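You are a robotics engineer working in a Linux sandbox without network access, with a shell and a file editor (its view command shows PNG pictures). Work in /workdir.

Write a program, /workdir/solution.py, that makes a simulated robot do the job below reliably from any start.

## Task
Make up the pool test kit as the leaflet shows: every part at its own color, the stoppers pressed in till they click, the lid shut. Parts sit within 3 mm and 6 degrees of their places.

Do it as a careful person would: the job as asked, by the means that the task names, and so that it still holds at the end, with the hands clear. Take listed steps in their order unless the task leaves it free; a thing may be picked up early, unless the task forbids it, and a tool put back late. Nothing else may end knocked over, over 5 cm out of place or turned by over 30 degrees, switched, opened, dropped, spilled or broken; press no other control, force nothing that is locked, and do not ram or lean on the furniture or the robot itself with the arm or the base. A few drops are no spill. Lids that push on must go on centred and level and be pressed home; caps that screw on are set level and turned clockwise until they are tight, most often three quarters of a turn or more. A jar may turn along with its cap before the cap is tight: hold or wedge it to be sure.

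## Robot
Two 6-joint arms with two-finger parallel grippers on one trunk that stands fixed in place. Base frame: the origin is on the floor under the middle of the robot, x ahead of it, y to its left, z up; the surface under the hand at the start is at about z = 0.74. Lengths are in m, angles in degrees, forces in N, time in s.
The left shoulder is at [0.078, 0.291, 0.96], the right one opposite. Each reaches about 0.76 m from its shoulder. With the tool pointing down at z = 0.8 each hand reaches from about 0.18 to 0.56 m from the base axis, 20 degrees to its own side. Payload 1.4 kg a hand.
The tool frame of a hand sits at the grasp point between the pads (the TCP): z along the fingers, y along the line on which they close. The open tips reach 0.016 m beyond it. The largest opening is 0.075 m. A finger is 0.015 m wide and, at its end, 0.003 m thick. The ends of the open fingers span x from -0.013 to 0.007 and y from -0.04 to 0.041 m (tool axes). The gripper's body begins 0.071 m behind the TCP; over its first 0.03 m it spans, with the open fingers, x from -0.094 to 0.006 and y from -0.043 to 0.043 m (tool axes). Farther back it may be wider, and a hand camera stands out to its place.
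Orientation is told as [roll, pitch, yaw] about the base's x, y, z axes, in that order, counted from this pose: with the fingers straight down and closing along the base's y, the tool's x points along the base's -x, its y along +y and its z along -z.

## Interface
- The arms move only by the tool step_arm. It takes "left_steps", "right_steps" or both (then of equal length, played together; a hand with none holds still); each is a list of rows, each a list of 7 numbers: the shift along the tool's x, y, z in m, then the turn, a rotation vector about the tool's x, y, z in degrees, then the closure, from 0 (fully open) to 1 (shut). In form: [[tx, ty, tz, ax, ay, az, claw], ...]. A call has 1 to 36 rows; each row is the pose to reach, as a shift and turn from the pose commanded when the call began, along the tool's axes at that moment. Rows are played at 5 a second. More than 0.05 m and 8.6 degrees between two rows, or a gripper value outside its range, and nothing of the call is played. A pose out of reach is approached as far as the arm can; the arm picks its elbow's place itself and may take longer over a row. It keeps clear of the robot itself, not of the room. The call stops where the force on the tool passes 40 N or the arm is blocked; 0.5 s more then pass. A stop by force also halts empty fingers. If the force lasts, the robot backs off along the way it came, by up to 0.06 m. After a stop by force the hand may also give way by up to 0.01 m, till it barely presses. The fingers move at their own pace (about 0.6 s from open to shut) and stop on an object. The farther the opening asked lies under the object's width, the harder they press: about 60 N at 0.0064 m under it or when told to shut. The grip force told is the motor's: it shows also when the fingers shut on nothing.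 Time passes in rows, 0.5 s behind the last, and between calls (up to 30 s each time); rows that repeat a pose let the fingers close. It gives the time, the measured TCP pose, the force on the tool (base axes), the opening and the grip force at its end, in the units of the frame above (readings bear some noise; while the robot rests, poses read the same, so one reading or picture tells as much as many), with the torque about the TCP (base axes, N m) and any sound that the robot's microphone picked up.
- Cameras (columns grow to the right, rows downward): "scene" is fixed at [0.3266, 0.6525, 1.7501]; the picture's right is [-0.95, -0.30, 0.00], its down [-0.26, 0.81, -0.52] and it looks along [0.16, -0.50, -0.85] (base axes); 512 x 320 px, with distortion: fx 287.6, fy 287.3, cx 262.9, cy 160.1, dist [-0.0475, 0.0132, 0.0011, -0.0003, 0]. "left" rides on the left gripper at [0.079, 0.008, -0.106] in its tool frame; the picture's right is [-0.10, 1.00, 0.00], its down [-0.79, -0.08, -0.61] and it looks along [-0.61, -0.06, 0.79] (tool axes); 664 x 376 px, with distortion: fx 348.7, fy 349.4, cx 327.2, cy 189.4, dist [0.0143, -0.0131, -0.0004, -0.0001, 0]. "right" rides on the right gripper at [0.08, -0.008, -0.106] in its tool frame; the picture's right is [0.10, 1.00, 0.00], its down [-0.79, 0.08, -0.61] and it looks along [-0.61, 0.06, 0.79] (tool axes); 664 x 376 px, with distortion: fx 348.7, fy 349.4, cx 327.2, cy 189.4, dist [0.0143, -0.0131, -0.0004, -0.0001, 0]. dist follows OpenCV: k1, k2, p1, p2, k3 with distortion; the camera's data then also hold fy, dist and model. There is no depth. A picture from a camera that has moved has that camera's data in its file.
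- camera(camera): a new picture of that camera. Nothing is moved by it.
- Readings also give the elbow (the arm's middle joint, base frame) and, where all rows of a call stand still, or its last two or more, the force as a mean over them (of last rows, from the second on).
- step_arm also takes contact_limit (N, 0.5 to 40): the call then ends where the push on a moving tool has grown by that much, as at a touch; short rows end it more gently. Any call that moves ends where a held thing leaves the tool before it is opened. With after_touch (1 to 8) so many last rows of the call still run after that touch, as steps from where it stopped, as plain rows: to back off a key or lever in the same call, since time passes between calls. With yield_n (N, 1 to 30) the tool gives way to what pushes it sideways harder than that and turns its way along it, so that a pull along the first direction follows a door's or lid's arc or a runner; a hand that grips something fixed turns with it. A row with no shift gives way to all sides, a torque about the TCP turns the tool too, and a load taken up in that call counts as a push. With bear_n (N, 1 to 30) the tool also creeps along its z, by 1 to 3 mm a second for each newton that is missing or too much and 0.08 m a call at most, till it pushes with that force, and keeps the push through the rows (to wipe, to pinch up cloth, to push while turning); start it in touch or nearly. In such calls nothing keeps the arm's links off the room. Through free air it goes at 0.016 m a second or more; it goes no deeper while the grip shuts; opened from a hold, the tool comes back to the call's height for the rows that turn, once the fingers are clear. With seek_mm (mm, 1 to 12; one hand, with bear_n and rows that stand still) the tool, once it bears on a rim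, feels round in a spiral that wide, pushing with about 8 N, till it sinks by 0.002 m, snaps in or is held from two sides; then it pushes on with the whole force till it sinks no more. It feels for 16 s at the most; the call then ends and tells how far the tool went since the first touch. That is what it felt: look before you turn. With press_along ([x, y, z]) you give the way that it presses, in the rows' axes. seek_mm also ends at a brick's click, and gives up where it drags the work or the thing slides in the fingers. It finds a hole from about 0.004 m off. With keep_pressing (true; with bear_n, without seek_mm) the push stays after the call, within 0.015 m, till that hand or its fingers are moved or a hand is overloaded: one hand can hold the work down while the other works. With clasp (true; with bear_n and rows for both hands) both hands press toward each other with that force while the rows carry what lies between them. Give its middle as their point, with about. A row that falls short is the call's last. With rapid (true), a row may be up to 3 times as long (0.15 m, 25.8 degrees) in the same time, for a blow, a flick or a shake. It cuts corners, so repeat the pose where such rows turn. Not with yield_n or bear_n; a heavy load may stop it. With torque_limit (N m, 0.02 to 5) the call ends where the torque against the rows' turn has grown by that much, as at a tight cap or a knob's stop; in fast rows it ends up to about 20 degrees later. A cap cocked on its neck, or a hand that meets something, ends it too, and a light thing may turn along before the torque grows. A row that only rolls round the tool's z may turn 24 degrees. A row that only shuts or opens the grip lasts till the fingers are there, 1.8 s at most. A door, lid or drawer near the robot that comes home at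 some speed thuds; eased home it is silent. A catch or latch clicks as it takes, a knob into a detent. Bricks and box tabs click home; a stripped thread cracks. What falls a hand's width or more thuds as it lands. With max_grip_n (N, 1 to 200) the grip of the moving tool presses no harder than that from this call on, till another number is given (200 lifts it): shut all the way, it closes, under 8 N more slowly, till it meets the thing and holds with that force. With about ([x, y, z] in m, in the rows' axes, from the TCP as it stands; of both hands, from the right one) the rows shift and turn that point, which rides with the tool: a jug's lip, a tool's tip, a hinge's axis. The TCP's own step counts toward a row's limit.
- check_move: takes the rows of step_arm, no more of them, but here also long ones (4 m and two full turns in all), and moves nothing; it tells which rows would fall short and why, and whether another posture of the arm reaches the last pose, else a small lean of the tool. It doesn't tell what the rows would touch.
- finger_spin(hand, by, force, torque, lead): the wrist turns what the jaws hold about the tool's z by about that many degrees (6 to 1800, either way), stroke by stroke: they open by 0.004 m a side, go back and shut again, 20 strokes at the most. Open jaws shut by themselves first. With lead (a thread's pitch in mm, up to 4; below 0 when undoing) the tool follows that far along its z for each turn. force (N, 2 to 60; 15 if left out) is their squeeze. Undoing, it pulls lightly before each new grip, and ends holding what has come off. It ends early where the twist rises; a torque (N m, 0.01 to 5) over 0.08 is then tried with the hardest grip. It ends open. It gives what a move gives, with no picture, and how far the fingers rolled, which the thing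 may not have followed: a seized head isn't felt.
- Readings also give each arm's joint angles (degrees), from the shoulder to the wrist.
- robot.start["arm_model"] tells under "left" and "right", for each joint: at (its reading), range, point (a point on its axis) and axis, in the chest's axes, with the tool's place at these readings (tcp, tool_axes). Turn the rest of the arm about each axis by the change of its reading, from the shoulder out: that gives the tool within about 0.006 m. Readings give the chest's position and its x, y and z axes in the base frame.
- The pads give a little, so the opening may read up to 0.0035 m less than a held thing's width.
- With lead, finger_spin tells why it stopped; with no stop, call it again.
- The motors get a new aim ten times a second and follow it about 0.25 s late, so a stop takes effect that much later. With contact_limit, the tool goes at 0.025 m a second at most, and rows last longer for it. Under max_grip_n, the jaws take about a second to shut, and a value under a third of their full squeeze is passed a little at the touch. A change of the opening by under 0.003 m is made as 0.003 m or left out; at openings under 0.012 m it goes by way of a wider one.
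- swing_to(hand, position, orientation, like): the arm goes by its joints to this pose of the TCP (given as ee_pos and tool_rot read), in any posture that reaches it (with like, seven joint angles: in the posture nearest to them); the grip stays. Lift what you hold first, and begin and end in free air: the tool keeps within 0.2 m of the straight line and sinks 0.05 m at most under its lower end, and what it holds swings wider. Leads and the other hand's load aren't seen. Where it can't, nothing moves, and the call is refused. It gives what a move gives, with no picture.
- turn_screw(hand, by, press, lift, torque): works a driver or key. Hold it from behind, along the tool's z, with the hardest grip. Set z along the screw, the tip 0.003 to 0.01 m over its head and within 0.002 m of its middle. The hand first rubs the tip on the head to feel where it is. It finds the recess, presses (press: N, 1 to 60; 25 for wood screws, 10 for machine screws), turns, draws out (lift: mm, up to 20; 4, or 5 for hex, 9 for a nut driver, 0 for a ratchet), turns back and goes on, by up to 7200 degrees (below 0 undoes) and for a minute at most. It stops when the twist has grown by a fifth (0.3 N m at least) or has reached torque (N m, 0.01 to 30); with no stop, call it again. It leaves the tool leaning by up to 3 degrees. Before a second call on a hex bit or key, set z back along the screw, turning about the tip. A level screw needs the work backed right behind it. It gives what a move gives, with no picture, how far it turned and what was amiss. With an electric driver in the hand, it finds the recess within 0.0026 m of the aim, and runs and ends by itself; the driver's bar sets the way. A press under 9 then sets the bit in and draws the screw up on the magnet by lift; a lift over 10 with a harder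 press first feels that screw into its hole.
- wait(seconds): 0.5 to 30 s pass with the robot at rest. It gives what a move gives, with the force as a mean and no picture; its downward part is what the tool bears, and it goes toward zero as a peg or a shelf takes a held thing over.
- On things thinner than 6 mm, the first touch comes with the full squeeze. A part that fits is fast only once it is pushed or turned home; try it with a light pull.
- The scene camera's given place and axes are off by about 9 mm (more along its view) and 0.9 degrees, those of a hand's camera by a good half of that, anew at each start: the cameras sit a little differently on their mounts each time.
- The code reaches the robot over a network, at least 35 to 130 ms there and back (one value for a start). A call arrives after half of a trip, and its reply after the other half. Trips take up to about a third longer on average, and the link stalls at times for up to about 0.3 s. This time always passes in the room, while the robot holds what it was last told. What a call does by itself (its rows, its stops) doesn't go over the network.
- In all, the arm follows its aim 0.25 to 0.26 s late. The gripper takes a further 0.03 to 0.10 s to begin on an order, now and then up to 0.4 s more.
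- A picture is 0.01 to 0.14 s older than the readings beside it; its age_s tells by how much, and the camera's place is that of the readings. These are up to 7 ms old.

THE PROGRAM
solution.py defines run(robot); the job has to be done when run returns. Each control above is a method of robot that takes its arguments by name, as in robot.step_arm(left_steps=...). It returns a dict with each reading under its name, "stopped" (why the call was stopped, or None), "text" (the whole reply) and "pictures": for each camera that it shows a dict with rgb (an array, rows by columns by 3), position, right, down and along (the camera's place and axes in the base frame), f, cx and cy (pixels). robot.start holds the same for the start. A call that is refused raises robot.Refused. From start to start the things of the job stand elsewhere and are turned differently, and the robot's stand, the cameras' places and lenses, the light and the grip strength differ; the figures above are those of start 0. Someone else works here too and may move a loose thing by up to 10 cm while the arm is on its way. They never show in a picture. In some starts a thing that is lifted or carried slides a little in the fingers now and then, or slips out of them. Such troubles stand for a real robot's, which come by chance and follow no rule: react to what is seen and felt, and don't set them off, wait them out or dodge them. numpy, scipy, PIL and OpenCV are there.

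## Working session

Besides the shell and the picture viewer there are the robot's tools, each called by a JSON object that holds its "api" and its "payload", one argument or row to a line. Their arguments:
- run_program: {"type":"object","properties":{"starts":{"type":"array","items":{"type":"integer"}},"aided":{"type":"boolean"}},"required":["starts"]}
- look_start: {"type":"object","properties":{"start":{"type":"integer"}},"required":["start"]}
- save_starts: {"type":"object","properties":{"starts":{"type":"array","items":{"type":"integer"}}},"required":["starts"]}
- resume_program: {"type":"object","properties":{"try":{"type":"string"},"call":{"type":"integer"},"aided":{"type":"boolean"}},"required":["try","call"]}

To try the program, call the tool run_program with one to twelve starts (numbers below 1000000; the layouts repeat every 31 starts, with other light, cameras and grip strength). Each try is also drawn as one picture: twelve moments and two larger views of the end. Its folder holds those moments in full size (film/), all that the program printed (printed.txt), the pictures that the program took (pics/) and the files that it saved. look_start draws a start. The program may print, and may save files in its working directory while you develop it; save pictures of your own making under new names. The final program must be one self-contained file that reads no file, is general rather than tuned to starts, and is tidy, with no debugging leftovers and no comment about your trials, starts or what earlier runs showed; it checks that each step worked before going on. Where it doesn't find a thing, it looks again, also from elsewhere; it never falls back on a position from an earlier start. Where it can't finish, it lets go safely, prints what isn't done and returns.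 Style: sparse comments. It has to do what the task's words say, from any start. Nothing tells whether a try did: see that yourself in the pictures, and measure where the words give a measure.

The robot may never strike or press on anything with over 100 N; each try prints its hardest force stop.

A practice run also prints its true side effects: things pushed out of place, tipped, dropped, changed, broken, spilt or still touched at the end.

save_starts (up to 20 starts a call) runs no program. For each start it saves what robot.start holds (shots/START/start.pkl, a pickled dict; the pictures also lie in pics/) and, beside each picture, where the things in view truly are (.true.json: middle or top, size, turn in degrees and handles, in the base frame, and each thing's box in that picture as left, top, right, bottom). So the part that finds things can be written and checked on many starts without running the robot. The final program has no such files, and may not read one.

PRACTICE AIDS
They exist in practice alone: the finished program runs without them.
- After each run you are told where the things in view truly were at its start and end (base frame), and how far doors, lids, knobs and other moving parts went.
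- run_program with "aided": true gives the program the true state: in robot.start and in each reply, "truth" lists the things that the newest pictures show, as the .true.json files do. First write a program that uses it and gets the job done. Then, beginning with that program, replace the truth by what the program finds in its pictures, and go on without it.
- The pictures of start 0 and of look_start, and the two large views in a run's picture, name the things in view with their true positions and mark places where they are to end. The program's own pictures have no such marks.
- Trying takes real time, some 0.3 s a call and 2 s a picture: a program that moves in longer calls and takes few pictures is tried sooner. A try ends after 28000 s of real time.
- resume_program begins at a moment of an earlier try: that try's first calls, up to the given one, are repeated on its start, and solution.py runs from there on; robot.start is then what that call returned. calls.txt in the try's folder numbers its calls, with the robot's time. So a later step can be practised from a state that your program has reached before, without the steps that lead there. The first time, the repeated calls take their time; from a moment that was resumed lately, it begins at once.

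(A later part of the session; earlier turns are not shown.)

```bash
cd /workdir && cat src/h_plan.py src/e_space.py
```

```text
# ---------------------------------------------------------------- choosing grips

PAD = np.array([-0.002, 0.0, 0.008])
TILTS, ODD_TILTS = np.arange(-50, 71, 5), np.r_[-180:-50:10, 80:180:10]
CARRY = THINGS_TOP + 0.005


class Grip:
    """A way to hold a part: the tool's pose in the part's frame."""

    def __init__(self, tool, width, cost=0.0):
        self.tool, self.width, self.cost = tool, width, cost


def grips_for(part, holds, fallen=False):
    """All grips at these holds. A fallen part is also taken from any side, and with the very tips."""
    grips = []
    for (yaw, point, width, cost), tilt in itertools.product(holds, np.r_[TILTS, ODD_TILTS] if fallen else TILTS):
        tool = pose(tool_axes(rad(yaw), rad(tilt)), point) @ shift(*-PAD)
        spheres, cost = hand_spheres(width + 0.012), cost + min(max(0, 15 - tilt) / 15 + max(0, tilt - 30) / 20, 4.5)
        if clearance(apply(tool, spheres[:, :3]), spheres[:, 3], part.solids(np.eye(4))) < 0.002 * (width > 0) - 0.001:
            continue
        if -55 < tilt < 75 or part.round or abs(yaw) == 90:
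            grips.append(Grip(tool, width, cost))
        down = np.sign(tilt) * np.array([np.cos(rad(yaw)), np.sin(rad(yaw)), 0])
        beyond = (apply(tool, spheres[:, :3]) @ down + spheres[:, 3]).max() - part.half[1] + 0.0015
        across = abs(abs(tilt) - 90) <= 50 if part.round else abs(abs(tilt) - 90) <= 30 and abs(yaw) == 90
        if fallen and across and 0 < beyond < 0.015:
            grips.append(Grip(shift(*-beyond * down) @ tool, width, cost + 1))
    return grips


def laden_ways(tools, bottom, depth):
    """Ways to leave with the part, as costs and world shifts: straight up, or also back or ahead."""
    rise = max(TABLE + CARRY - bottom, depth + 0.025, 0.04)
    free = max(depth + 0.01, 0.35 * rise)
    ways = [(0.0, [(0, 0), (0, 0.25 * rise), (0, 0.6 * rise), (0, rise)]),
            (0.5, [(0, 0), (0, free), (0.015, 0.6 * free + 0.4 * rise), (0.04, rise)])]
    if not depth:
        ways += [(1.5, [(0, 0), (0.03, 0.007), (0.07, 0.012), (0.1, rise)])]
    back = np.cross(UP, tools[:, :3, 1])
    ways += [(cost + 0.3, [(-b, u) for b, u in way]) for cost, way in ways[1:]]
    return [(cost, np.stack([b * back + u * UP for b, u in way], 1)) for cost, way in ways]


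def empty_ways(tools):
    """Ways for the open hand to leave, ending where its camera sees the part well."""
    out, back = -tools[:, :3, 2], np.cross(UP, tools[:, :3, 1])
    spheres = hand_spheres(0.04)
    lowest = (apply(tools, spheres[:, :3])[..., 2] - spheres[:, 3]).min(1) + 0.085 * out[:, 2]
    rise = np.maximum(TABLE + CARRY - lowest, 0)[:, None]
    end = 0.085 * out + rise * (UP + 0.5 * back)
    return [(0.0, np.stack([0 * out, 0.025 * out, 0.055 * out, end], 1)),
            (0.5, np.stack([0 * out, 0 * out + 0.025 * UP, end * (0.3 + 0.6 * UP), end], 1))]


class Reach:
    """An arm's way to a grip: the tool's pose, the fingers' opening, and the shifts that lead away from it."""

    def __init__(self, cost=np.inf, tool=None, opening=0.0, empty=None, laden=None):
        self.cost, self.tool, self.opening, self.empty, self.laden = cost, tool, opening, empty, laden
        self.drop, self.lid_lowered = 0.0, False


def cheapest(arm, tools, ways, gaps, solids, wanted):
    """For each tool pose the cost, the shifts and the opening of its best way out."""
    costs, chosen, openings = np.full(len(tools), np.inf), np.zeros((len(tools), 4, 3)), np.zeros(len(tools))
    for extra, shifts in ways:
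        joints = arm.joints_for(pose(position=shifts) @ tools[:, None])
        effort = extra + 0.2 * strain(joints).max(1)
        for gap, penalty in gaps:
            keep = np.flatnonzero(effort + penalty < costs)
            if len(keep):
                room = room_for(arm, joints[keep], gap, solids).min(1)
                tightness = np.where(room > 0.0005, 4 * np.maximum(0, 1 - room / wanted) ** 2, np.inf)
                cost = effort[keep] + penalty + tightness
                better = keep[cost < costs[keep]]
                costs[keep] = np.minimum(cost, costs[keep])
                chosen[better], openings[better] = shifts[better], gap
    return costs, chosen, openings


def reaches(arm, part, frame, grips, solids, socket=(), depth=0.0, taking=True, skew=(0, 0, 0)):
    """The best Reach for each grip on the part at `frame`, where it is sunk `depth` deep in the `socket` solids.

    With a skew, a turn in the part's axes, the hand comes at an angle and the shutting fingers turn the part.
    """
    spins = np.array([standing(0, 0, a, 0) for a in (np.arange(0, 2 * np.pi, rad(10)) if part.round else [0])])
    owner = np.repeat(np.arange(len(grips)), len(spins))
    in_part = np.array([grip.tool for grip in grips])[owner]
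    tools = frame @ np.tile(spins, (len(grips), 1, 1)) @ in_part
    tools[:, :3, :3] = turn(frame[:3, :3] @ rad(skew)) @ tools[:, :3, :3]
    widths = np.array([grip.width for grip in grips])[owner]
    joints = arm.joints_for(tools)
    costs = 0.6 * strain(joints) + 0.3 * abs(joints[:, 5])
    for failed in arm.shunned:
        apart = (tools - failed)[:, :3]
        costs += 1.5 * (np.linalg.norm(apart[..., 3], axis=1) < 0.05) * (np.square(apart[..., :3]).sum((1, 2)) < 0.36)
    usable = np.flatnonzero(np.isfinite(costs) & (abs(tools[:, 2, 1]) < 0.3) & (tools[:, 2, 2] < -0.2))
    best, body = [Reach() for _ in grips], part.spheres()
    around = [*solids, *socket, table_solid()]
    wanted, askew = 0.012 if taking else 0.006, any(skew)
    for width in set(widths[usable]):
        mine = usable[widths[usable] == width]
        mine = mine[room_for(arm, joints[mine], width + 0.006, around) > 0.0005]
        if not len(mine):
            continue
        gaps = [(width + 0.024, 0), (width + 0.012, 1)] if taking else [(width + 0.01, 0), (width + 0.006, 0.5)]
        if askew:
            gaps = [(0.074, 0), (width + 0.026, 0.3), (width + 0.016, 0.6)]
        coming, empty, openings = cheapest(arm, tools[mine], empty_ways(tools[mine]), gaps,
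                                           around + part.solids(frame) * askew, wanted)
        centres = apply(tools[mine] @ inv(in_part[mine]), body[:, :3])[:, None]
        ways = [(np.where(clearance(centres + shifts[:, int(not askew):, None], body[:, 3], solids).min(1) > 0.001,
                          cost, np.inf), shifts)
                for cost, shifts in laden_ways(tools[mine], (centres[..., 2] - body[:, 3]).min(), depth)]
        going, laden, _ = cheapest(arm, tools[mine], ways, [(width, 0)], around, wanted)
        for k, cost, *rest in zip(mine, costs[mine] + coming + going, openings, empty, laden):
            if cost < best[owner[k]].cost:
                best[owner[k]] = Reach(cost, tools[k], *rest)
    return best


def costs_of(options):
    return np.array([option.cost for option in options])


def better_of(first, second, extra, **marks):
    """Grip by grip the cheaper Reach, where those of `second` cost `extra` more and carry the marks."""
    for reach in second:
        vars(reach).update(marks, cost=reach.cost + extra)
    return [min(pair, key=lambda reach: reach.cost) for pair in zip(first, second)]


def tab_tool(case, angle, tilt):
    """The tool's pose for pinching the lid's tab across its width, so that the tab can swivel in the fingers."""
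    return pose(tool_axes(yaw_of(case), tilt), apply(lid_frame(case, angle), TAB_PINCH)) @ shift(z=-0.01)


def lid_path(arm, case, angles, solids):
    """Tool poses that lead the lid through as many of these angles as the arm can, and their cost."""
    tilts, totals, tools = rad(np.arange(10, 71, 5)), [], []
    for angle in angles:
        tools.append(tab_tool(case, angle, tilts))
        away = [shift(z=z) @ tools[-1] if totals else tools[-1] @ shift(z=-z) for z in (0, 0.03, 0.07)]
        joints = arm.joints_for(np.array(away[:2] if angle > rad(25) and totals else away))
        room = room_for(arm, np.nan_to_num(joints), 0.066, solids + lid_solids(case, angle)[:-1])
        cost = np.where(room > 0.001, strain(joints) + np.maximum(0, 1 - room / 0.012), np.inf).max(0)
        cost = cost + abs(tilts - rad(45))
        if totals:
            before = np.pad(totals[-1], 1, constant_values=np.inf)
            cost = cost + np.min([before[:-2] + 0.3, before[1:-1], before[2:] + 0.3], 0)
        if not np.isfinite(cost.min()):
            break
        totals.append(cost)
    path, near = [], np.ones(len(tilts), bool)
    for total, choices in reversed(list(zip(totals, tools))):
        k = np.where(near, total, np.inf).argmin()
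        path.insert(0, choices[k])
        near = abs(np.arange(len(tilts)) - k) <= 1
    return path, totals[-1].min() / len(totals) if totals else np.inf


# ---------------------------------------------------------------- keeping clear of things

THINGS_TOP = 0.105


def table_solid(height=0.0):
    return solid(shift(z=TABLE), (0.1, -2, -0.2), (2, 2, height))


CROSSBAR = solid(np.eye(4), (-0.3, -0.43, 0.8), (0.162, 0.43, 0.852))
KEEP_OUT = [solid(np.eye(4), (-0.3, -0.437, 0.794), (0.169, 0.437, 0.856))] + [
    solid(shift(*shoulder(side)), (-0.037, -0.057, -0.11), (0.077, 0.057, 0.005), True) for side in (1, -1)]
LINK_RADII = np.array([0.045, 0.035, 0.035, 0.035, 0.046, 0.04, 0.035, 0.035])


def link_points(arm, joints):
    """Points along the forearm and the wrist."""
    places = apply(arm.base, forward(arm.side, arm.true_joints(joints))[1])
    shares = np.array([[0, 1, 0, 0, 0], [0, 0.6, 0.4, 0, 0], [0, 0.4, 0.6, 0, 0], [0, 0.2, 0.8, 0, 0], [0, 0, 1, 0, 0],
                       [0, 0, 0.5, 0.5, 0], [0, 0, 0, 1, 0], [0, 0, 0, 0, 1]])
    return shares @ places


def arm_solids(arm, joints):
    hand = apply(arm.tool(joints), np.array([[0, 0, -0.01], [-0.06, 0, -0.07], [0.07, 0, -0.11]]))
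    return [solid(shift(*point), [-0.052] * 3, [0.052] * 3, True) for point in [*link_points(arm, joints), *hand]]


def gap_to(arm, joints, spheres, solids):
    """The least gap that the arm and the spheres on its tool leave, for each row of joint readings."""
    points = np.concatenate([apply(arm.tool(joints), spheres[:, :3]), link_points(arm, joints)], -2)
    return clearance(points, np.r_[spheres[:, 3], LINK_RADII], solids)


def gap_to_body(arm, joints, hand):
    """The robot keeps off its own body by its readings."""
    tools, places = forward(arm.side, joints)
    points = np.concatenate([apply(tools, hand[:, :3]), places[..., 2:, :]], -2)
    return clearance(points, np.r_[hand[:, 3], 0.05, 0.04, 0.04], KEEP_OUT)


def room_for(arm, joints, opening, solids):
    hand = hand_spheres(round(opening, 3))
    return np.minimum(gap_to(arm, joints, hand, solids), gap_to_body(arm, joints, hand))


def travel(start, end):
    return np.linalg.norm((end - start) * [1, 1, 0.8, 0.5, 0.5, 0.3], axis=-1)


def strain(joints):
    """A cost for postures in which the arm is hard to steer."""
    margin = np.degrees(joint_margin(joints))
    stretch = np.nan_to_num(-np.degrees(joints[..., 2]))
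    return np.where(margin > 2, np.maximum(0, 8 - margin) / 4 + (np.maximum(0, stretch - 30) / 15) ** 2, np.inf)


def tucked(arm, heading, radius=0.22, height=1.02, tilt=rad(10)):
    place = shoulder(arm.side) + [radius * np.cos(heading), radius * np.sin(heading), height - 0.96]
    return arm.joints_for(pose(tool_axes(heading, tilt), place))


def home(arm):
    return tucked(arm, rad(25) * arm.side)


def route(arm, goal, groups, random):
    """Waypoints that take the arm to `goal` with room to spare from each group of solids."""
    def rooms(path):
        return np.array([gap_to_body(arm, path, arm.hand())]
                        + [gap_to(arm, path, arm.spheres(), solids) for solids in groups])

    def stopovers(joints):
        tool = arm.tool(joints)
        inward = -np.array([np.cos(joints[0]), np.sin(joints[0]), 0])
        moved = [shift(*(back * inward + rise * UP)) @ tool
                 for back in (0, 0.05, 0.13) for rise in (0, 0.04, 0.1, 0.17) if back or rise]
        others = [*arm.joints_for(np.array(moved)), tucked(arm, joints[0]), tucked(arm, joints[0], 0.26, 1.1)]
        return [joints] + [q for q in others if joint_margin(q) > 0]

    legs = {}

    def is_free(start, end):
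        key = start.tobytes() + end.tobytes()
        if key not in legs:
            path = np.linspace(start, end, 3 + int(travel(start, end) / 0.05))
            needed = np.minimum(ends[:, :1] + 0.04 * travel(arm.joints, path), ends[:, 1:] + 0.04 * travel(path, goal))
            legs[key] = np.all(rooms(path) > np.minimum(needed - 0.002, 0.018))
        return legs[key]

    def detour():
        """Grows random branches from both ends till they meet."""
        trees = [[(end, q) for q in stopovers(end) if is_free(end, q)] or [(end,)] for end in (arm.joints, goal)]
        for k in range(1500):
            mine, others = trees[k % 2], trees[1 - k % 2]
            branch = mine[random.integers(len(mine))]
            tip = branch[-1] + random.normal(0, random.choice([0.06, 0.15, 0.3]), 6)
            if strain(tip) < np.inf and is_free(branch[-1], tip):
                mine.append((*branch, tip))
                other = min(others, key=lambda other: travel(other[-1], tip))
                if is_free(tip, other[-1]):
                    return (*mine[-1], *other[::-1])[::1 - 2 * (k % 2)]
        raise Trouble('no free way for the arm')

    ends = rooms(np.array([arm.joints, goal]))
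    ways = [(arm.joints, a, b, goal) for a in stopovers(arm.joints) for b in stopovers(goal)]
    for way in sorted(ways, key=lambda way: sum(map(travel, way, way[1:]))):
        if is_free(*way[:2]) and is_free(*way[2:]) and is_free(*way[1:3]):
            return [end for start, end in zip(way, way[1:]) if end is not start]
    way, waypoints = detour(), []
    while len(way) > 1:
        way = way[max(k for k in range(1, len(way)) if k == 1 or is_free(way[0], way[k])):]
        waypoints.append(way[0])
    return waypoints
```

```bash
cd /workdir && cat src/j_sight.py && sed -n 1,140p src/c_case.py
```

```text
# ---------------------------------------------------------------- measuring at close range

# How well a part's pose in the tool is known: across the pads, along them, and along them once it may have slid.
PINNED = sigmas((0, 0.7, 0), (0.6, 0, 0.8))
FRESH, LOOSE = sigmas((1.5, 0, 1.5), (0, 1, 0)), sigmas((3, 0, 3), (0, 5, 0))
PICTURE_ERROR = covariance(sigmas(0.3, 0.15))


def unspun(part, frame, like):
    """A round part's turn about its axis means nothing, so it is kept as it was."""
    return frame @ standing(0, 0, -yaw_of(inv(like) @ frame) * part.round, 0)


class Gauge(Planner):
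    """Measures parts on the table, in the fingers and in their seats.

    A hand's own camera hardly sees how a part swings between its fingers, so the other hand may watch from the side.
    """

    def __init__(self, robot):
        super().__init__(robot)
        self.carrier = self.watcher = self.held = self.gripped = None

    def sight(self, picture, part, prior, solids):
        """Fits a part that rests near `prior`."""
        lean = 2.3 if part in self.rack.members or part.sunk else 0.3
        middle = shift(*apply(prior, part.height / 2 * UP * (lean_of(prior) > 0.5)))
        doubt = spread_at(sigmas((6, 6, 1.5), (lean, lean, 6)), inv(middle) @ prior)
        fit, _ = fit_along(picture, part, prior, doubt, solids)
        draw('see', picture, [fit])
        debug(' seen', fit.share, fit.hits, six_of(inv(prior) @ fit.pose) * 1e3)
        return unspun(part, fit.pose, prior), fit

    def sight_any_way_up(self, picture, part, prior, solids):
        """A stopper looks much alike however it rests, so where it fits poorly its other stances are tried."""
        seen, fit = self.sight(picture, part, prior, solids)
        if part.clicks and not part.sunk and 0.15 < fit.share < 0.6:
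            place = shift(*apply(seen, part.height / 2 * UP)[:2], TABLE)
            best = max((self.sight(picture, part, place @ stance, solids)
                        for stance in itertools.chain(*part.stances(20))), key=lambda other: other[1].score)
            if best[1].share > 0.6 and best[1].score > 1.4 * fit.score:
                return best
        return seen, fit

    def fit_slid(self, picture, part, tool, solids, hidden):
        """The best fit among the ways in which the part may have slid in the fingers of `tool`."""
        starts = [shift(*-slid * tool[2, :3]) @ pose(turn([0, swing, 0])) @ self.held
                  for slid in (0, 0.007, 0.014) for swing in rad([0, 12, -12, 25, -25])]
        return max((fit_part(picture, part, tool @ held, spread_at(PINNED + LOOSE, held), solids, [COARSE], hidden)
                    for held in starts), key=lambda fit: fit.score)

    def measure_held(self, picture, part):
        """Corrects the part's pose in the fingers; tells whether it may have slid."""
        held, doubt = self.gripped
        hidden, solids = np.zeros_like(picture.hand), self.socket(part)
        spread = doubt + spread_at(PINNED, held) + PICTURE_ERROR
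        fit, slip = fit_along(picture, part, picture.tool @ held, spread, solids, hidden)
        self.gripped = held @ slip, doubt
        debug(' held', fit.share, fit.hits, fit.swell, six_of(inv(picture.tool @ held) @ fit.pose) * 1e3, true_of(part))
        self.held = unspun(part, inv(picture.tool) @ fit.pose, held) if fit.share > 0.25 else held
        draw('held', picture, [fit])
        if self.watcher or part.snug or fit.share > 0.55:
            return False
        other = self.fit_slid(picture, part, picture.tool, solids, hidden)
        return fit.hits < 10 or other.share > 1.3 * fit.share + 0.08

    def sight_case(self, picture, solids):
        """Notes where the rings put the case for this arm as it stands; tells whether they were found."""
        arm = picture.arm
        prior, doubt = arm.case_seen = arm.case_seen or (self.case, covariance(sigmas(4, 0.6)))
        rings = fit_case(picture, prior, doubt + play_covariance(picture, prior), solids, WIDE_AND_NARROW)
        debug(' case', arm.name, rings.share, rings.hits, six_of(inv(self.case) @ rings.pose) * 1e3)
        draw('case', picture, [rings])
        if rings.hits > 15 and rings.share > 0.55:
            arm.case_seen = rings.pose, rings.covariance
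            change = six_of(inv(self.case) @ rings.pose)
            if rings.hits > 60 and (np.linalg.norm(change[:2]) > 0.005 or abs(change[5]) > rad(1.2)):
                self.set_case(rings.pose)
        steepness = unit(picture.eye - apply(prior, PLATE * UP))[2]
        return rings.share > min(0.4, 0.8 * steepness) or rings.tried < 40

    def sight_seat(self, picture, part, frame):
        """The part's seat as this picture shows it, while the part is at `frame`."""
        base = picture.arm.case_seen[0]
        if part.host:
            base = base @ part.host.seat
            host = fit_part(picture, part.host, base, sigmas((0.7, 0.7, 0.3), (0.25, 0.25, 0.4)),
                            part.solids(frame) + self.things(part, part.host) + case_solids(self.case))
            debug(' host', host.share, host.hits, six_of(inv(base) @ host.pose) * 1e3)
            draw('host', picture, [host])
            if host.share > 0.4:
                base = unspun(part.host, host.pose, base)
        return base @ part.seat

    def post_watcher(self, arm, part, tools):
        """Brings the other camera to where it sees across the fingers, which will take these poses."""
        other = self.other(arm)
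        points = apply(self.seat_of(part), np.outer(part.depth + np.array([0.006, part.height / 2, part.height]), UP))
        swept = [piece for joints in arm.joints_for(np.array(tools)) for piece in arm_solids(arm, joints)]
        joints, cameras = self.views(other, points[1], 0.15, 0.36, 3000, swept)
        rays = cameras[:, :3, 3] - points[1]
        shown = unhidden(cameras[:, None, :3, 3], points, self.opaque(part)).mean(1)
        merit = abs(unit(rays) @ tools[0][:3, 1]) * shown ** 2 * np.minimum(0.22 / np.linalg.norm(rays, axis=1), 1)
        apart = link_points(other, joints)[:, :, None] - np.array([frame[:3, 3] for frame, _, _ in swept])
        merit *= np.clip(np.linalg.norm(apart, axis=-1).min((1, 2)) / 0.19, 0, 1) ** 2
        for k in np.argsort(0.04 * travel(other.joints, joints) - merit)[:3]:
            try:
                other.claw = 1.0
                self.move(other, joints[k])
            except Trouble:
                continue
            debug(' watcher', merit[k], shown[k], rays[k])
            self.watcher = other
            return

    def watch(self, part, frame):
        """The watcher's picture, without what the other hand hides."""
        picture, arm = self.watcher.look(), self.other(self.watcher)
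        picture.paint(picture.hand, hand_pieces(arm.gap), arm.tool(), 4)
        self.sight_case(picture, part.solids(frame) + self.things(part))
        return picture

    def measure_from_side(self, part):
        arm = self.carrier
        picture = self.watch(part, arm.tool() @ self.held)
        (own_case, own_doubt), (case, doubt) = arm.case_seen, self.watcher.case_seen
        tool = case @ inv(own_case) @ arm.tool()
        self.held = self.gripped[0]
        prior, solids = tool @ self.held, self.opaque(part)
        loose, own_doubt = spread_at(LOOSE, self.held), spread_at(own_doubt, inv(case) @ prior)
        doubt = loose + spread_at(PINNED, self.held) + own_doubt + spread_at(doubt, inv(case) @ prior) + PICTURE_ERROR
        fit, _ = fit_along(picture, part, prior, doubt, solids)
        if fit.share < 0.55:
            fit = max(fit, self.fit_slid(picture, part, tool, solids, None), key=lambda fit: fit.score)
        seen = six_of(inv(prior) @ unspun(part, fit.pose, prior))
        debug(' side', fit.share, fit.hits, fit.swell, seen * 1e3)
        draw('side', picture, [fit])
        if fit.share > 0.45 and fit.hits > 8:
            gain = inv(doubt + inv(fit.information))
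            frame = arm.tool() @ self.held
            arm.case_seen = frame @ step(-own_doubt @ gain @ seen) @ inv(frame) @ own_case, arm.case_seen[1]
            self.gripped = self.held @ step(loose @ gain @ seen), loose - loose @ gain @ loose

    def tab_shows(self, angle):
        """Looks from either side whether the lid stands at this angle."""
        place = lid_frame(self.case, angle) @ Tab.place
        for arm in self.arms:
            joints, cameras = self.views(arm, place[:3, 3], 0.2, 0.4, 2000)
            rays = unit(cameras[:, :3, 3] - place[:3, 3]) @ self.case[:3, :3]
            wanted = unit(np.array([-np.sin(angle), arm.side, 1]))
            for picture in self.tour(arm, list(joints[np.argsort(-rays @ wanted)[:1]])):
                fit = fit_part(picture, Tab('tab'), place, sigmas(4, 1))
                debug(' tab', angle, fit.share, fit.hits, six_of(inv(place) @ fit.pose) * 1e3, true_of(self.parts['stirrer']))
                draw('lid', picture, [fit])
                if fit.share > 0.5 and fit.hits > 15 and np.linalg.norm((fit.pose - place)[:3, 3]) < 0.012:
                    return True
        return False

    def seating(self, arm, part):
        """The part's pose in its seat's frame as the hands see it now, or None if it is not seen there."""
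        pictures = [self.watch(part, part.pose)] if self.watcher else []
        pictures.append(arm.look())
        if not self.sight_case(pictures[-1], self.things()):
            return None
        return self.fit_in_seat(part, pictures, [self.sight_seat(picture, part, part.pose) for picture in pictures])

    def inspect(self, part):
        """The same, from views chosen for it."""
        points = apply(self.seat_of(part), np.outer(np.linspace(0.55, 1, 4) * part.height, UP))
        pictures, seats = self.survey(points, sharp=0.19, most=3, screens=self.opaque(part)), []
        for picture in pictures:
            picture.arm.case_seen = None
            self.sight_case(picture, self.things())
            seats.append(self.sight_seat(picture, part, part.pose))
        return self.fit_in_seat(part, pictures, seats)

    def fit_in_seat(self, part, pictures, seats):
        solids = self.opaque(part) + self.socket(part)

        def fit_from(offset):
            doubt, fits = covariance(sigmas((1.2, 1.2, 4), (3, 3, 3) if part.snug else 1)), []
            for picture, seat in zip(pictures, seats):
                fits.append(fit_part(picture, part, seat @ offset, doubt, solids))
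                if fits[-1].share > 0.3:
                    offset, doubt = inv(seat) @ fits[-1].pose, fits[-1].covariance + 2 * PICTURE_ERROR
            return (sum(fit.hits for fit in fits) + 3) / (sum(fit.tried for fit in fits) + 5), offset, fits

        share, offset, fits = fit_from(np.eye(4))
        if share < 0.55:
            lean, rise = (0.4, 0.004) if part.clicks else (0.1, 0.0)
            starts = [shift(z=z) for z in (0.007, 0.014, part.depth)]
            if part.snug:
                starts += [step([0, 0, rise, lean * np.cos(a), lean * np.sin(a), 0]) for a in rad(np.r_[0:360:60])]
            best = max(map(fit_from, starts), key=lambda result: result[0])
            if best[0] > share + 0.15:
                share, offset, fits = best
        for picture, fit in zip(pictures, fits):  # dev
            draw('done' + picture.arm.name, picture, [fit])
        debug(' done', share, [(fit.hits, fit.tried) for fit in fits], six_of(offset) * 1e3, true_of(part))
        return unspun(part, offset, np.eye(4)) if share > 0.3 and sum(fit.hits for fit in fits) > 3 else None


# ---------------------------------------------------------------- the case
# Its frame lies on the table under its middle, x toward the hinge.

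PLATE, FLOOR, RIM, POCKET_TOP = 0.029, 0.004, 0.0455, 0.023
CASE_HALF = np.array([0.0825, 0.145])
POCKET = np.array([-0.053, 0.0])
HINGE = np.array([0.084, 0.0, 0.0455])
TAB_PINCH, TAB_WIDTH = np.array([-0.183, 0.0, 0.01]), 0.05
LID_LENGTH, LID_DEPTH, LID_OPEN = 0.168, 0.066, rad(110)
PLATE_RGB = (212, 217, 230)
# Each well's x, y and its ring's outer radius in mm, and the ring's colour beside PLATE_RGB.
WELLS = {
    'grey': (0, -116, 10.3, (146, 153, 167)), 'teal': (0, -66, 18.65, (82, 161, 173)),
    'purple': (2, -20, 19.35, (132, 98, 187)), 'blue': (2, 26, 19.35, (84, 125, 219)),
    'green': (2, 72, 19.35, (92, 175, 126)), 'pink': (2, 118, 19.35, (245, 160, 202)),
    'white': (51, -116, 24.35, (235, 235, 240)), 'brown': (51, -66, 24.35, (135, 105, 98)),
    'yellow': (54, -20, 19.35, (240, 210, 100)), 'black': (54, 26, 19.35, (80, 80, 88)),
    'orange': (54, 72, 19.35, (235, 147, 103)), 'red': (54, 118, 19.35, (205, 92, 100))}


def well_centre(name, z=PLATE):
    return np.array([WELLS[name][0] * MM, WELLS[name][1] * MM, z])


def make_case_outline():
    outline = Outline()
    for name, (_, _, radius, rgb) in WELLS.items():
        if name != 'white':
            outline.circle(well_centre(name), radius * MM, log_colour(PLATE_RGB) - log_colour(rgb))
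    return outline.array()


CASE_OUTLINE = make_case_outline()


def lid_frame(case, angle):
    """At the hinge, with x running back from the lid's free edge and z out through its top."""
    return case @ pose(turn([0, angle, 0]), HINGE)


def lid_solids(case, angle):
    lid, half = lid_frame(case, angle), CASE_HALF[1]
    return [solid(lid, (-LID_LENGTH, -half, LID_DEPTH - 0.004), (0, half, LID_DEPTH)),
            solid(lid, (-LID_LENGTH, -half, 0), (0, 0.004 - half, LID_DEPTH)),
            solid(lid, (-LID_LENGTH, half - 0.004, 0), (0, half, LID_DEPTH)),
            solid(lid, (-LID_LENGTH, -half, 0), (0.004 - LID_LENGTH, half, LID_DEPTH)),
            solid(lid, (-0.006, -half, 0), (0, half, LID_DEPTH)),
            solid(lid, (-LID_LENGTH - 0.02, -0.025, -0.004), (-LID_LENGTH, 0.025, 0.013))]


def wall_solids(case):
    x, y = CASE_HALF
    return [solid(case, (-x, -y, 0), (0.003 - x, y, RIM)), solid(case, (x - 0.003, -y, 0), (x, y, RIM)),
            solid(case, (-x, -y, 0), (x, 0.003 - y, RIM)), solid(case, (-x, y - 0.003, 0), (x, y, RIM))]


def case_box(case):
    return solid(case, (*-CASE_HALF, 0), (*CASE_HALF, RIM))


def case_solids(case):
    x, y = CASE_HALF
    return wall_solids(case) + [solid(case, (-0.026, -y, 0), (x, y, PLATE)),
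                                solid(case, (-0.073, -0.062, 0), (-0.033, 0.062, POCKET_TOP))]


def fit_case(picture, prior, spread, solids=(), ladders=((5, 3, 2, 1.5),)):
    def outline_at(frame):
        return CASE_OUTLINE[unhidden(picture.eye, apply(frame, CASE_OUTLINE[:, 0]), [*solids, *wall_solids(frame)])]
    return best_fit(Fit(picture, prior, spread, outline_at, known_step, None, reaches) for reaches in ladders)


def annulus(inner, outer, cell):
    size = int(outer / cell) + 2
    radius = np.hypot(*np.mgrid[-size:size + 1, -size:size + 1]) * cell
    kernel = np.clip((radius - inner) / cell + 0.5, 0, 1) * np.clip((outer - radius) / cell + 0.5, 0, 1)
    return (kernel / kernel.sum()).astype(np.float32)


def ring_candidates(picture, cell=0.002):
    """Places on the plate's plane that look like a coloured ring: well, place (complex) and score."""
    xs, ys = np.arange(0.15, 0.8, cell), np.arange(-0.4, 0.5, cell)
    pixels = picture.project(np.stack(np.broadcast_arrays(xs[:, None], ys[None], TABLE + PLATE), -1))
    seen = ((pixels > 0) & (pixels < picture.size)).all(-1)
    flat = log_colour(picture.colours(pixels)) * seen[..., None]
    scores = dict.fromkeys(('teal', 'purple', 'blue', 'green', 'pink', 'yellow', 'orange', 'red'), 0)
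    for scale in (0.88, 1, 1.13):
        hole, ring, around = (cv2.filter2D(flat, -1, annulus(a * scale * MM, b * scale * MM, cell))
                              for a, b in ((-9, 11), (14.5, 18), (20.5, 24)))
        tint = ring - around - (ring - around).mean(2, keepdims=True)
        dark = np.clip((around - hole).mean(2) / 0.7, 0, 1) * seen
        strength = (tint ** 2).sum(2)
        for name in scores:
            wanted = log_colour(WELLS[name][3]) - log_colour(PLATE_RGB)
            wanted -= wanted.mean()
            match = tint @ unit(wanted)
            match = (match - np.sqrt(np.maximum(strength - match ** 2, 0))) / np.linalg.norm(wanted)
            scores[name] = np.maximum(scores[name], np.minimum(match, 1) * dark).astype(np.float32)
    found = []
    for name, score in scores.items():
        for _ in range(4):
            i, j = np.unravel_index(score.argmax(), score.shape)
            if score[i, j] > 0.15:
                found.append((name, xs[i] + 1j * ys[j], score[i, j]))
            cv2.circle(score, (int(j), int(i)), 11, 0, -1)
    return found


def find_case(picture):
    """Looks for the case anywhere in the picture; gives a Fit or None."""
    found = ring_candidates(picture)
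    if len(found) < 4:
        return None
    wells = np.array([well_centre(name) for name, _, _ in found])
    model = wells @ [1, 1j, 0]
    seen, score = np.array([f[1] for f in found]), np.array([f[2] for f in found])
    best, chosen = 0, np.zeros(0)
    for a, b in itertools.combinations(range(len(found)), 2):
        factor = (seen[a] - seen[b]) / (model[a] - model[b] or 1e-9)
        if 0.75 < abs(factor) < 1.3 and abs(np.angle(factor)) < 1.2:
            miss = abs(seen[a] + factor * (model - model[a]) - seen)
            total = (score * (1 - miss / 0.018))[miss < 0.009].sum()
            if total > best:
                best, chosen = total, miss < 0.009
    if chosen.sum() < 4:
        return None
    factor, origin = np.polyfit(model[chosen], seen[chosen], 1)
    guess = standing(origin.real, origin.imag, np.angle(factor))
    pixels = picture.project(np.c_[seen.real, seen.imag, 0 * score + TABLE + PLATE][chosen])
    spread = np.r_[[0.03] * 3, [0.08] * 3]
    change = least_squares(lambda v: np.r_[
        (picture.project(apply(guess @ step(v), wells[chosen])) - pixels).ravel(), v / spread], np.zeros(6)).x
    fit = fit_case(picture, guess @ step(change), spread)
    return fit if fit.hits > 70 and fit.share > 0.55 else None
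```

```bash
cd /workdir && grep -n "class Search" -A120 src/d_parts.py; cat tools/p7.py; cat tools/p1.py; cat tools/replay.py; ls runs/059* | head -40
```

```text
342:class Search:
343-    """Finds parts in a stretch of the table from several pictures."""
344-
345-    CELL = 0.004
346-
347-    def __init__(self, pictures, low, high, screens):
348-        self.pictures, self.screens = pictures, screens
349-        self.xs, self.ys = (np.arange(a, b, self.CELL) for a, b in zip(low, high))
350-        self.levels, self.votes = {}, {}
351-
352-    def cells(self, height):
353-        return np.stack(np.broadcast_arrays(self.xs[:, None], self.ys, TABLE + height), -1)
354-
355-    def level(self, height):
356-        """For each picture: the cells at this height that it shows, their colours and their weights."""
357-        if height not in self.levels:
358-            cells = self.cells(height).reshape(-1, 3)
359-            self.levels[height] = []
360-            for picture in self.pictures:
361-                pixels = picture.project(cells)
362-                shown = np.flatnonzero(picture.shows(pixels))
363-                shown = shown[unhidden(picture.eye, cells[shown], self.screens)]
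364-                weight = np.minimum(0.3 / np.linalg.norm(cells[shown] - picture.eye, axis=1), 1) ** 2
365-                self.levels[height].append((shown.astype(np.int32), picture.colours(pixels[shown]).astype(np.float16),
366-                                            weight.astype(np.float16)))
367-        return self.levels[height]
368-
369-    def vote(self, paint, height):
370-        key = paint, 0.013 * round(height / 0.013)
371-        if key not in self.votes:
372-            total, weights = np.zeros((2, len(self.xs) * len(self.ys)), np.float32)
373-            for shown, colours, weight in self.level(key[1]):
374-                total[shown] += weight * likeness(log_colour(colours), PAINTS[paint])
375-                weights[shown] += weight
376-            self.votes[key] = (total / (weights + 0.15)).reshape(len(self.xs), -1)
377-        return self.votes[key]
378-
379-    def paint_votes(self, part, stance):
380-        total = 0
381-        for point, paint in part.probes:
382-            x, y, z = apply(stance, point)
383-            votes = self.vote(paint, z)
384-            total = total + cv2.warpAffine(votes, np.array([[1, 0, -y / self.CELL], [0, 1, -x / self.CELL]]),
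385-                                           votes.shape[::-1])
386-        return total / len(part.probes)
387-
388-    def shape_votes(self, part):
389-        """How well the flanks and rims of an upright round part stand out from the clutter, at each cell."""
390-        flanks = [(z, np.interp(z, (z0, z1), (r0, r1))) for z0, z1, r0, r1, paint in part.sections if paint
391-                  for z in np.arange(z0 + 0.005, z1, 0.012)]
392-        rims = [(0, part.sections[0][2]), part.sections[-3][::2][:2], (part.height, -part.sections[-1][3])]
393-        total, weights = np.zeros((2, len(self.xs) * len(self.ys)), np.float32)
394-        for picture, (shown, _, weight) in zip(self.pictures, self.level(0.039)):
395-            cells, grain = self.cells(0.0).reshape(-1, 3)[shown], edge_grain(picture)
396-            nearer = unit((picture.eye - cells) * [1, 1, 0])
397-            x, y = unit(picture.project(cells + part.height * UP) - picture.project(cells)).T
398-
399-            def upright(edges, way):
400-                ratings = [sample(grain, picture.project(cells + z * UP + radius * way)) for z, radius in edges]
401-                return np.clip((np.array(ratings) * np.c_[y * y - x * x, -2 * x * y]).sum(-1), -0.6, 0.6).mean(0)
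402-
403-            if len(shown):
404-                sides = np.minimum(*(upright(flanks, np.cross(sign * UP, nearer)) for sign in (1, -1)))
405-                total[shown] += weight * (sides - 0.5 * upright(rims, nearer) + 0.1)
406-                weights[shown] += weight
407-        return np.maximum(total / (weights + 0.15), 0).reshape(len(self.xs), -1)
408-
409-    def guesses(self, part, stances, count, taken, by_shape):
410-        maps = np.array([self.paint_votes(part, stance) for stance in stances])
411-        if by_shape:
412-            maps = np.sqrt(maps) * self.shape_votes(part)
413-        best, which = np.max(maps, 0), np.argmax(maps, 0)
414-        best = best - 0.7 * cv2.GaussianBlur(best, (0, 0), 0.03 / self.CELL)
415-        best[clearance(self.cells(0.02)[..., None, :], 0.0, taken) < 0.004] = 0
416-        for _ in range(count):
417-            i, j = np.unravel_index(best.argmax(), best.shape)
418-            if best[i, j] > 0.05:
419-                yield shift(self.xs[i], self.ys[j], TABLE) @ stances[which[i, j]]
420-            cv2.circle(best, (int(j), int(i)), 5, 0, -1)
421-
422-    def settle(self, part, frame, turning):
423-        """Moves a guess to where the part's edges show best; gives the score and the pose."""
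424-        middle = apply(frame, part.height / 2 * UP)
425-        pictures = sorted(self.pictures, key=lambda picture: -view_quality(picture, part, frame, self.screens))[:6]
426-        for span, swing in ((0.006, 0), (0.003, 5)):
427-            moves = np.array([(x, y, 0) for x in np.linspace(-span, span, 5) for y in np.linspace(-span, span, 5)])
428-            results = []
429-            for angle in rad([0, swing, -swing] if swing and turning else [0]):
430-                turned = shift(*middle) @ standing(0, 0, angle, 0) @ shift(*-middle) @ frame
431-                scores, weights = zip(*(edge_scores(p, part, turned, moves, self.screens) for p in pictures))
432-                scores = np.dot(weights, scores) / (sum(weights) + 0.1)
433-                results.append((scores.max(), shift(*moves[scores.argmax()]) @ turned))
434-            score, frame = max(results, key=lambda result: result[0])
435-        return score, frame
436-
437-    def confirm(self, part, frame):
438-        """The share of the part's edges that the best pictures show, and the pose that they agree on."""
439-        qualities = np.array([view_quality(picture, part, frame, self.screens) for picture in self.pictures])
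440-        total, information, pull = 0, np.diag(np.r_[[0.01] * 3, [0.1] * 3] ** -2), np.zeros(6)
441-        for k in np.argsort(-qualities)[:4]:
442-            if qualities[k] > 0:
443-                fit = fit_part(self.pictures[k], part, frame, sigmas(4, 1.7), self.screens, [(10, 5, 2.5)])
444-                total += qualities[k] * fit.share
445-                weight = fit.share ** 2 * inv(inv(fit.information) + covariance(sigmas(3, 1.1)))
446-                information, pull = information + weight, pull + weight @ six_of(inv(frame) @ fit.pose)
447-        moved = frame @ step(np.linalg.solve(information, pull)) @ inv(frame)
448-        middle = apply(frame, part.height / 2 * UP)
449-        change = standing(*apply(moved, middle)[:2], yaw_of(moved), 0) @ shift(*-middle[:2])
450-        return total / (np.sort(qualities)[-4:].sum() + 0.05), change @ frame
451-
452-    def find(self, part, taken, lying=False):
453-        """The likeliest poses of the part outside the taken solids, each with its share of edges found."""
454-        by_shape = part.name == 'white' and not lying
455-        count = 5 if by_shape else 30 if part.name in ('white', 'stirrer') else 8
456-        guesses = self.guesses(part, part.stances()[lying], count, taken, by_shape)
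457-        if lying and part.clicks:
458-            guesses = [shift(*apply(guess, part.height / 2 * UP)[:2], TABLE) @ stance
459-                       for guess in itertools.islice(guesses, 3) for stance in part.stances(20)[1]]
460-        settled = sorted((self.settle(part, guess, lying or not part.round) for guess in guesses), key=lambda r: -r[0])
461-        results = []
462-        for score, frame in settled:
from p1 import *
from scipy.spatial.transform import Rotation
j0,pics,L=job('058_start38')
for cx,cy in[(.44,-.075),(.39,.025),(.49,.075),(.34,.0),(.52,0)]:
    j=j0;j.case=standing(cx,cy);j.lid=LID_OPEN;j.free_depth=.24;j.pictures=[p for p in pics.values() if p.gap<.002][:40]
    for a in j.arms:a.joints=home(a)
    pts=apply(j.case,np.array([(x,y,.05) for x in(.185,.22,.26) for y in np.linspace(-.14,.14,8)]))
    best=np.zeros(len(pts))
    for a in j.arms:
        Q=[];C=[]
        for t in pts[np.random.permutation(len(pts))[:12]]:
            q,c=j.views(a,t,.25,.5,150);Q.append(q);C.append(c)
        C=np.concatenate(C)[::2];cov=j.coverage(a,C,pts,.42,None);best=np.maximum(best,cov.max(0))
        print(a.name,len(C),(cov>0).sum(0).reshape(3,-1).tolist())
    print(cx,cy,np.round(best.reshape(3,-1),1).tolist())
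from replay import *
S.debug=lambda*a:None
LY=pickle.load(open('../v/layouts.pkl','rb'))
st=pickle.load(open('../shots/0/start.pkl','rb'))
def setup(s):
    case,T=LY[s];j=Job(types.SimpleNamespace(start=st));j.case=case
    for a in j.arms: a.joints=home(a)
    j.note(j.rack,T['red slide'])
    for n,p in j.parts.items():
        if n in T and p not in j.rack.members: j.note(p,T[n])
    for p in j.parts.values():
        if p.pose is None: p.pose=case;p.skip=True
    j.mark_work_area();return j
def simulate(j,p):
    o='';tot=0
    for hop in range(5):
        G=j.grips[p];opt=j.pick_reaches(p,G)
        try: k,put,seat=j.first_hop(p,G,costs_of(opt))
        except Trouble: return o+f'NONE({costs_of(opt).min():.1f})',99
        g=G[k%len(G)];c=opt[k].cost+g.cost+put.cost;tot+=c+4*(hop>0)
        o+=f"[{'lr'[k//len(G)]} {opt[k].cost:.1f}+{g.cost:.1f}+{put.cost:.1f} t{np.degrees(np.arctan2(g.tool[2,0]*-1,-g.tool[2,2])):.0f} w{g.width*1e3:.0f}{' LID'*opt[k].lid_lowered}{' SKEW'*bool(opt[k].opening>.07)}{f' drop{put.drop*1e3:.0f}'*(put.drop>.007)}]"
        j.rack.members.pop(p,None)
        if seat: return o,tot
        p.pose=put.tool@inv(g.tool)
    return o,99
if __name__=='__main__':
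  for s in map(int,sys.argv[1:] or LY):
    j=setup(s);t=time.time();o=f'{s}: '
    for n,p in j.parts.items():
        if not hasattr(p,'skip'):
            d,tot=simulate(j,p)
            if tot>5: o+=f'{n} {d}; '
        j.rack.members.pop(p,None);p.placed=True;j.note(p,j.seat_of(p))
    o+='lid '+str([110-5*(len(j.way_for_lid(a,LID_ANGLES)[0])-1) for a in j.arms])
    print(o,round(time.time()-t),'s',flush=True)
import sys,pickle,types,importlib
sys.path.insert(0,'/workdir');sys.path.insert(0,'/workdir/tools')
import solution as S
from solution import *
from mont import mont
def load(run):
    L=pickle.load(open(f'/workdir/runs/{run}/log.pkl','rb'))
    robot=types.SimpleNamespace(start=L['start'])
    b=Bench(robot)
    if L.get('errors'):
        for a,e in zip(b.arms,L['errors']): a.base,a.sag,a.zeros,a.lens=e[:4]
    b.case=L.get('case')
    for e in L['log']:
        a=b.arms[e['h']=='right'];a.read(e['r']);d=dict(e['pic']);d['rgb']=cv2.imdecode(d['rgb'],1)
        p=Picture(d,a);p.n=e['n'];b.pictures.append(p)
    if b.case is not None: b.balance_colours()
    return b,L
def bgr(p): return np.ascontiguousarray(np.clip(p.rgb[...,::-1],0,255).astype(np.uint8))
def job(run,n=None):
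    """Job as at the last mark <= n, and the run's pictures by call number."""
    L=pickle.load(open(f'/workdir/runs/{run}/log.pkl','rb'))
    j=Job(types.SimpleNamespace(start=L['start']));ms=sorted(L['marks'])
    restore(j,pickle.loads(L['marks'][max([m for m in ms if m<=(n or 0)] or ms[:1])]));pics={}
    for e in L['log']:
        a=j.arms[e['h']=='right'];a.read(e['r']);d=dict(e['pic']);d['rgb']=cv2.imdecode(d['rgb'],1)
        pics[e['n']]=Picture(d,a);pics[e['n']].truth=e.get('truth')
    return j,pics,L
runs/059_start20:
calls.txt
film
film.png
pics
printed.txt
solution.py

runs/059_start21:
calls.txt
film
film.png
pics
printed.txt
solution.py

runs/059_start22:
calls.txt
film
film.png
pics
printed.txt
solution.py

runs/059_start23:
calls.txt
film
film.png
pics
printed.txt
solution.py

runs/059_start24:
calls.txt
film
film.png
pics
printed.txt
solution.py
```

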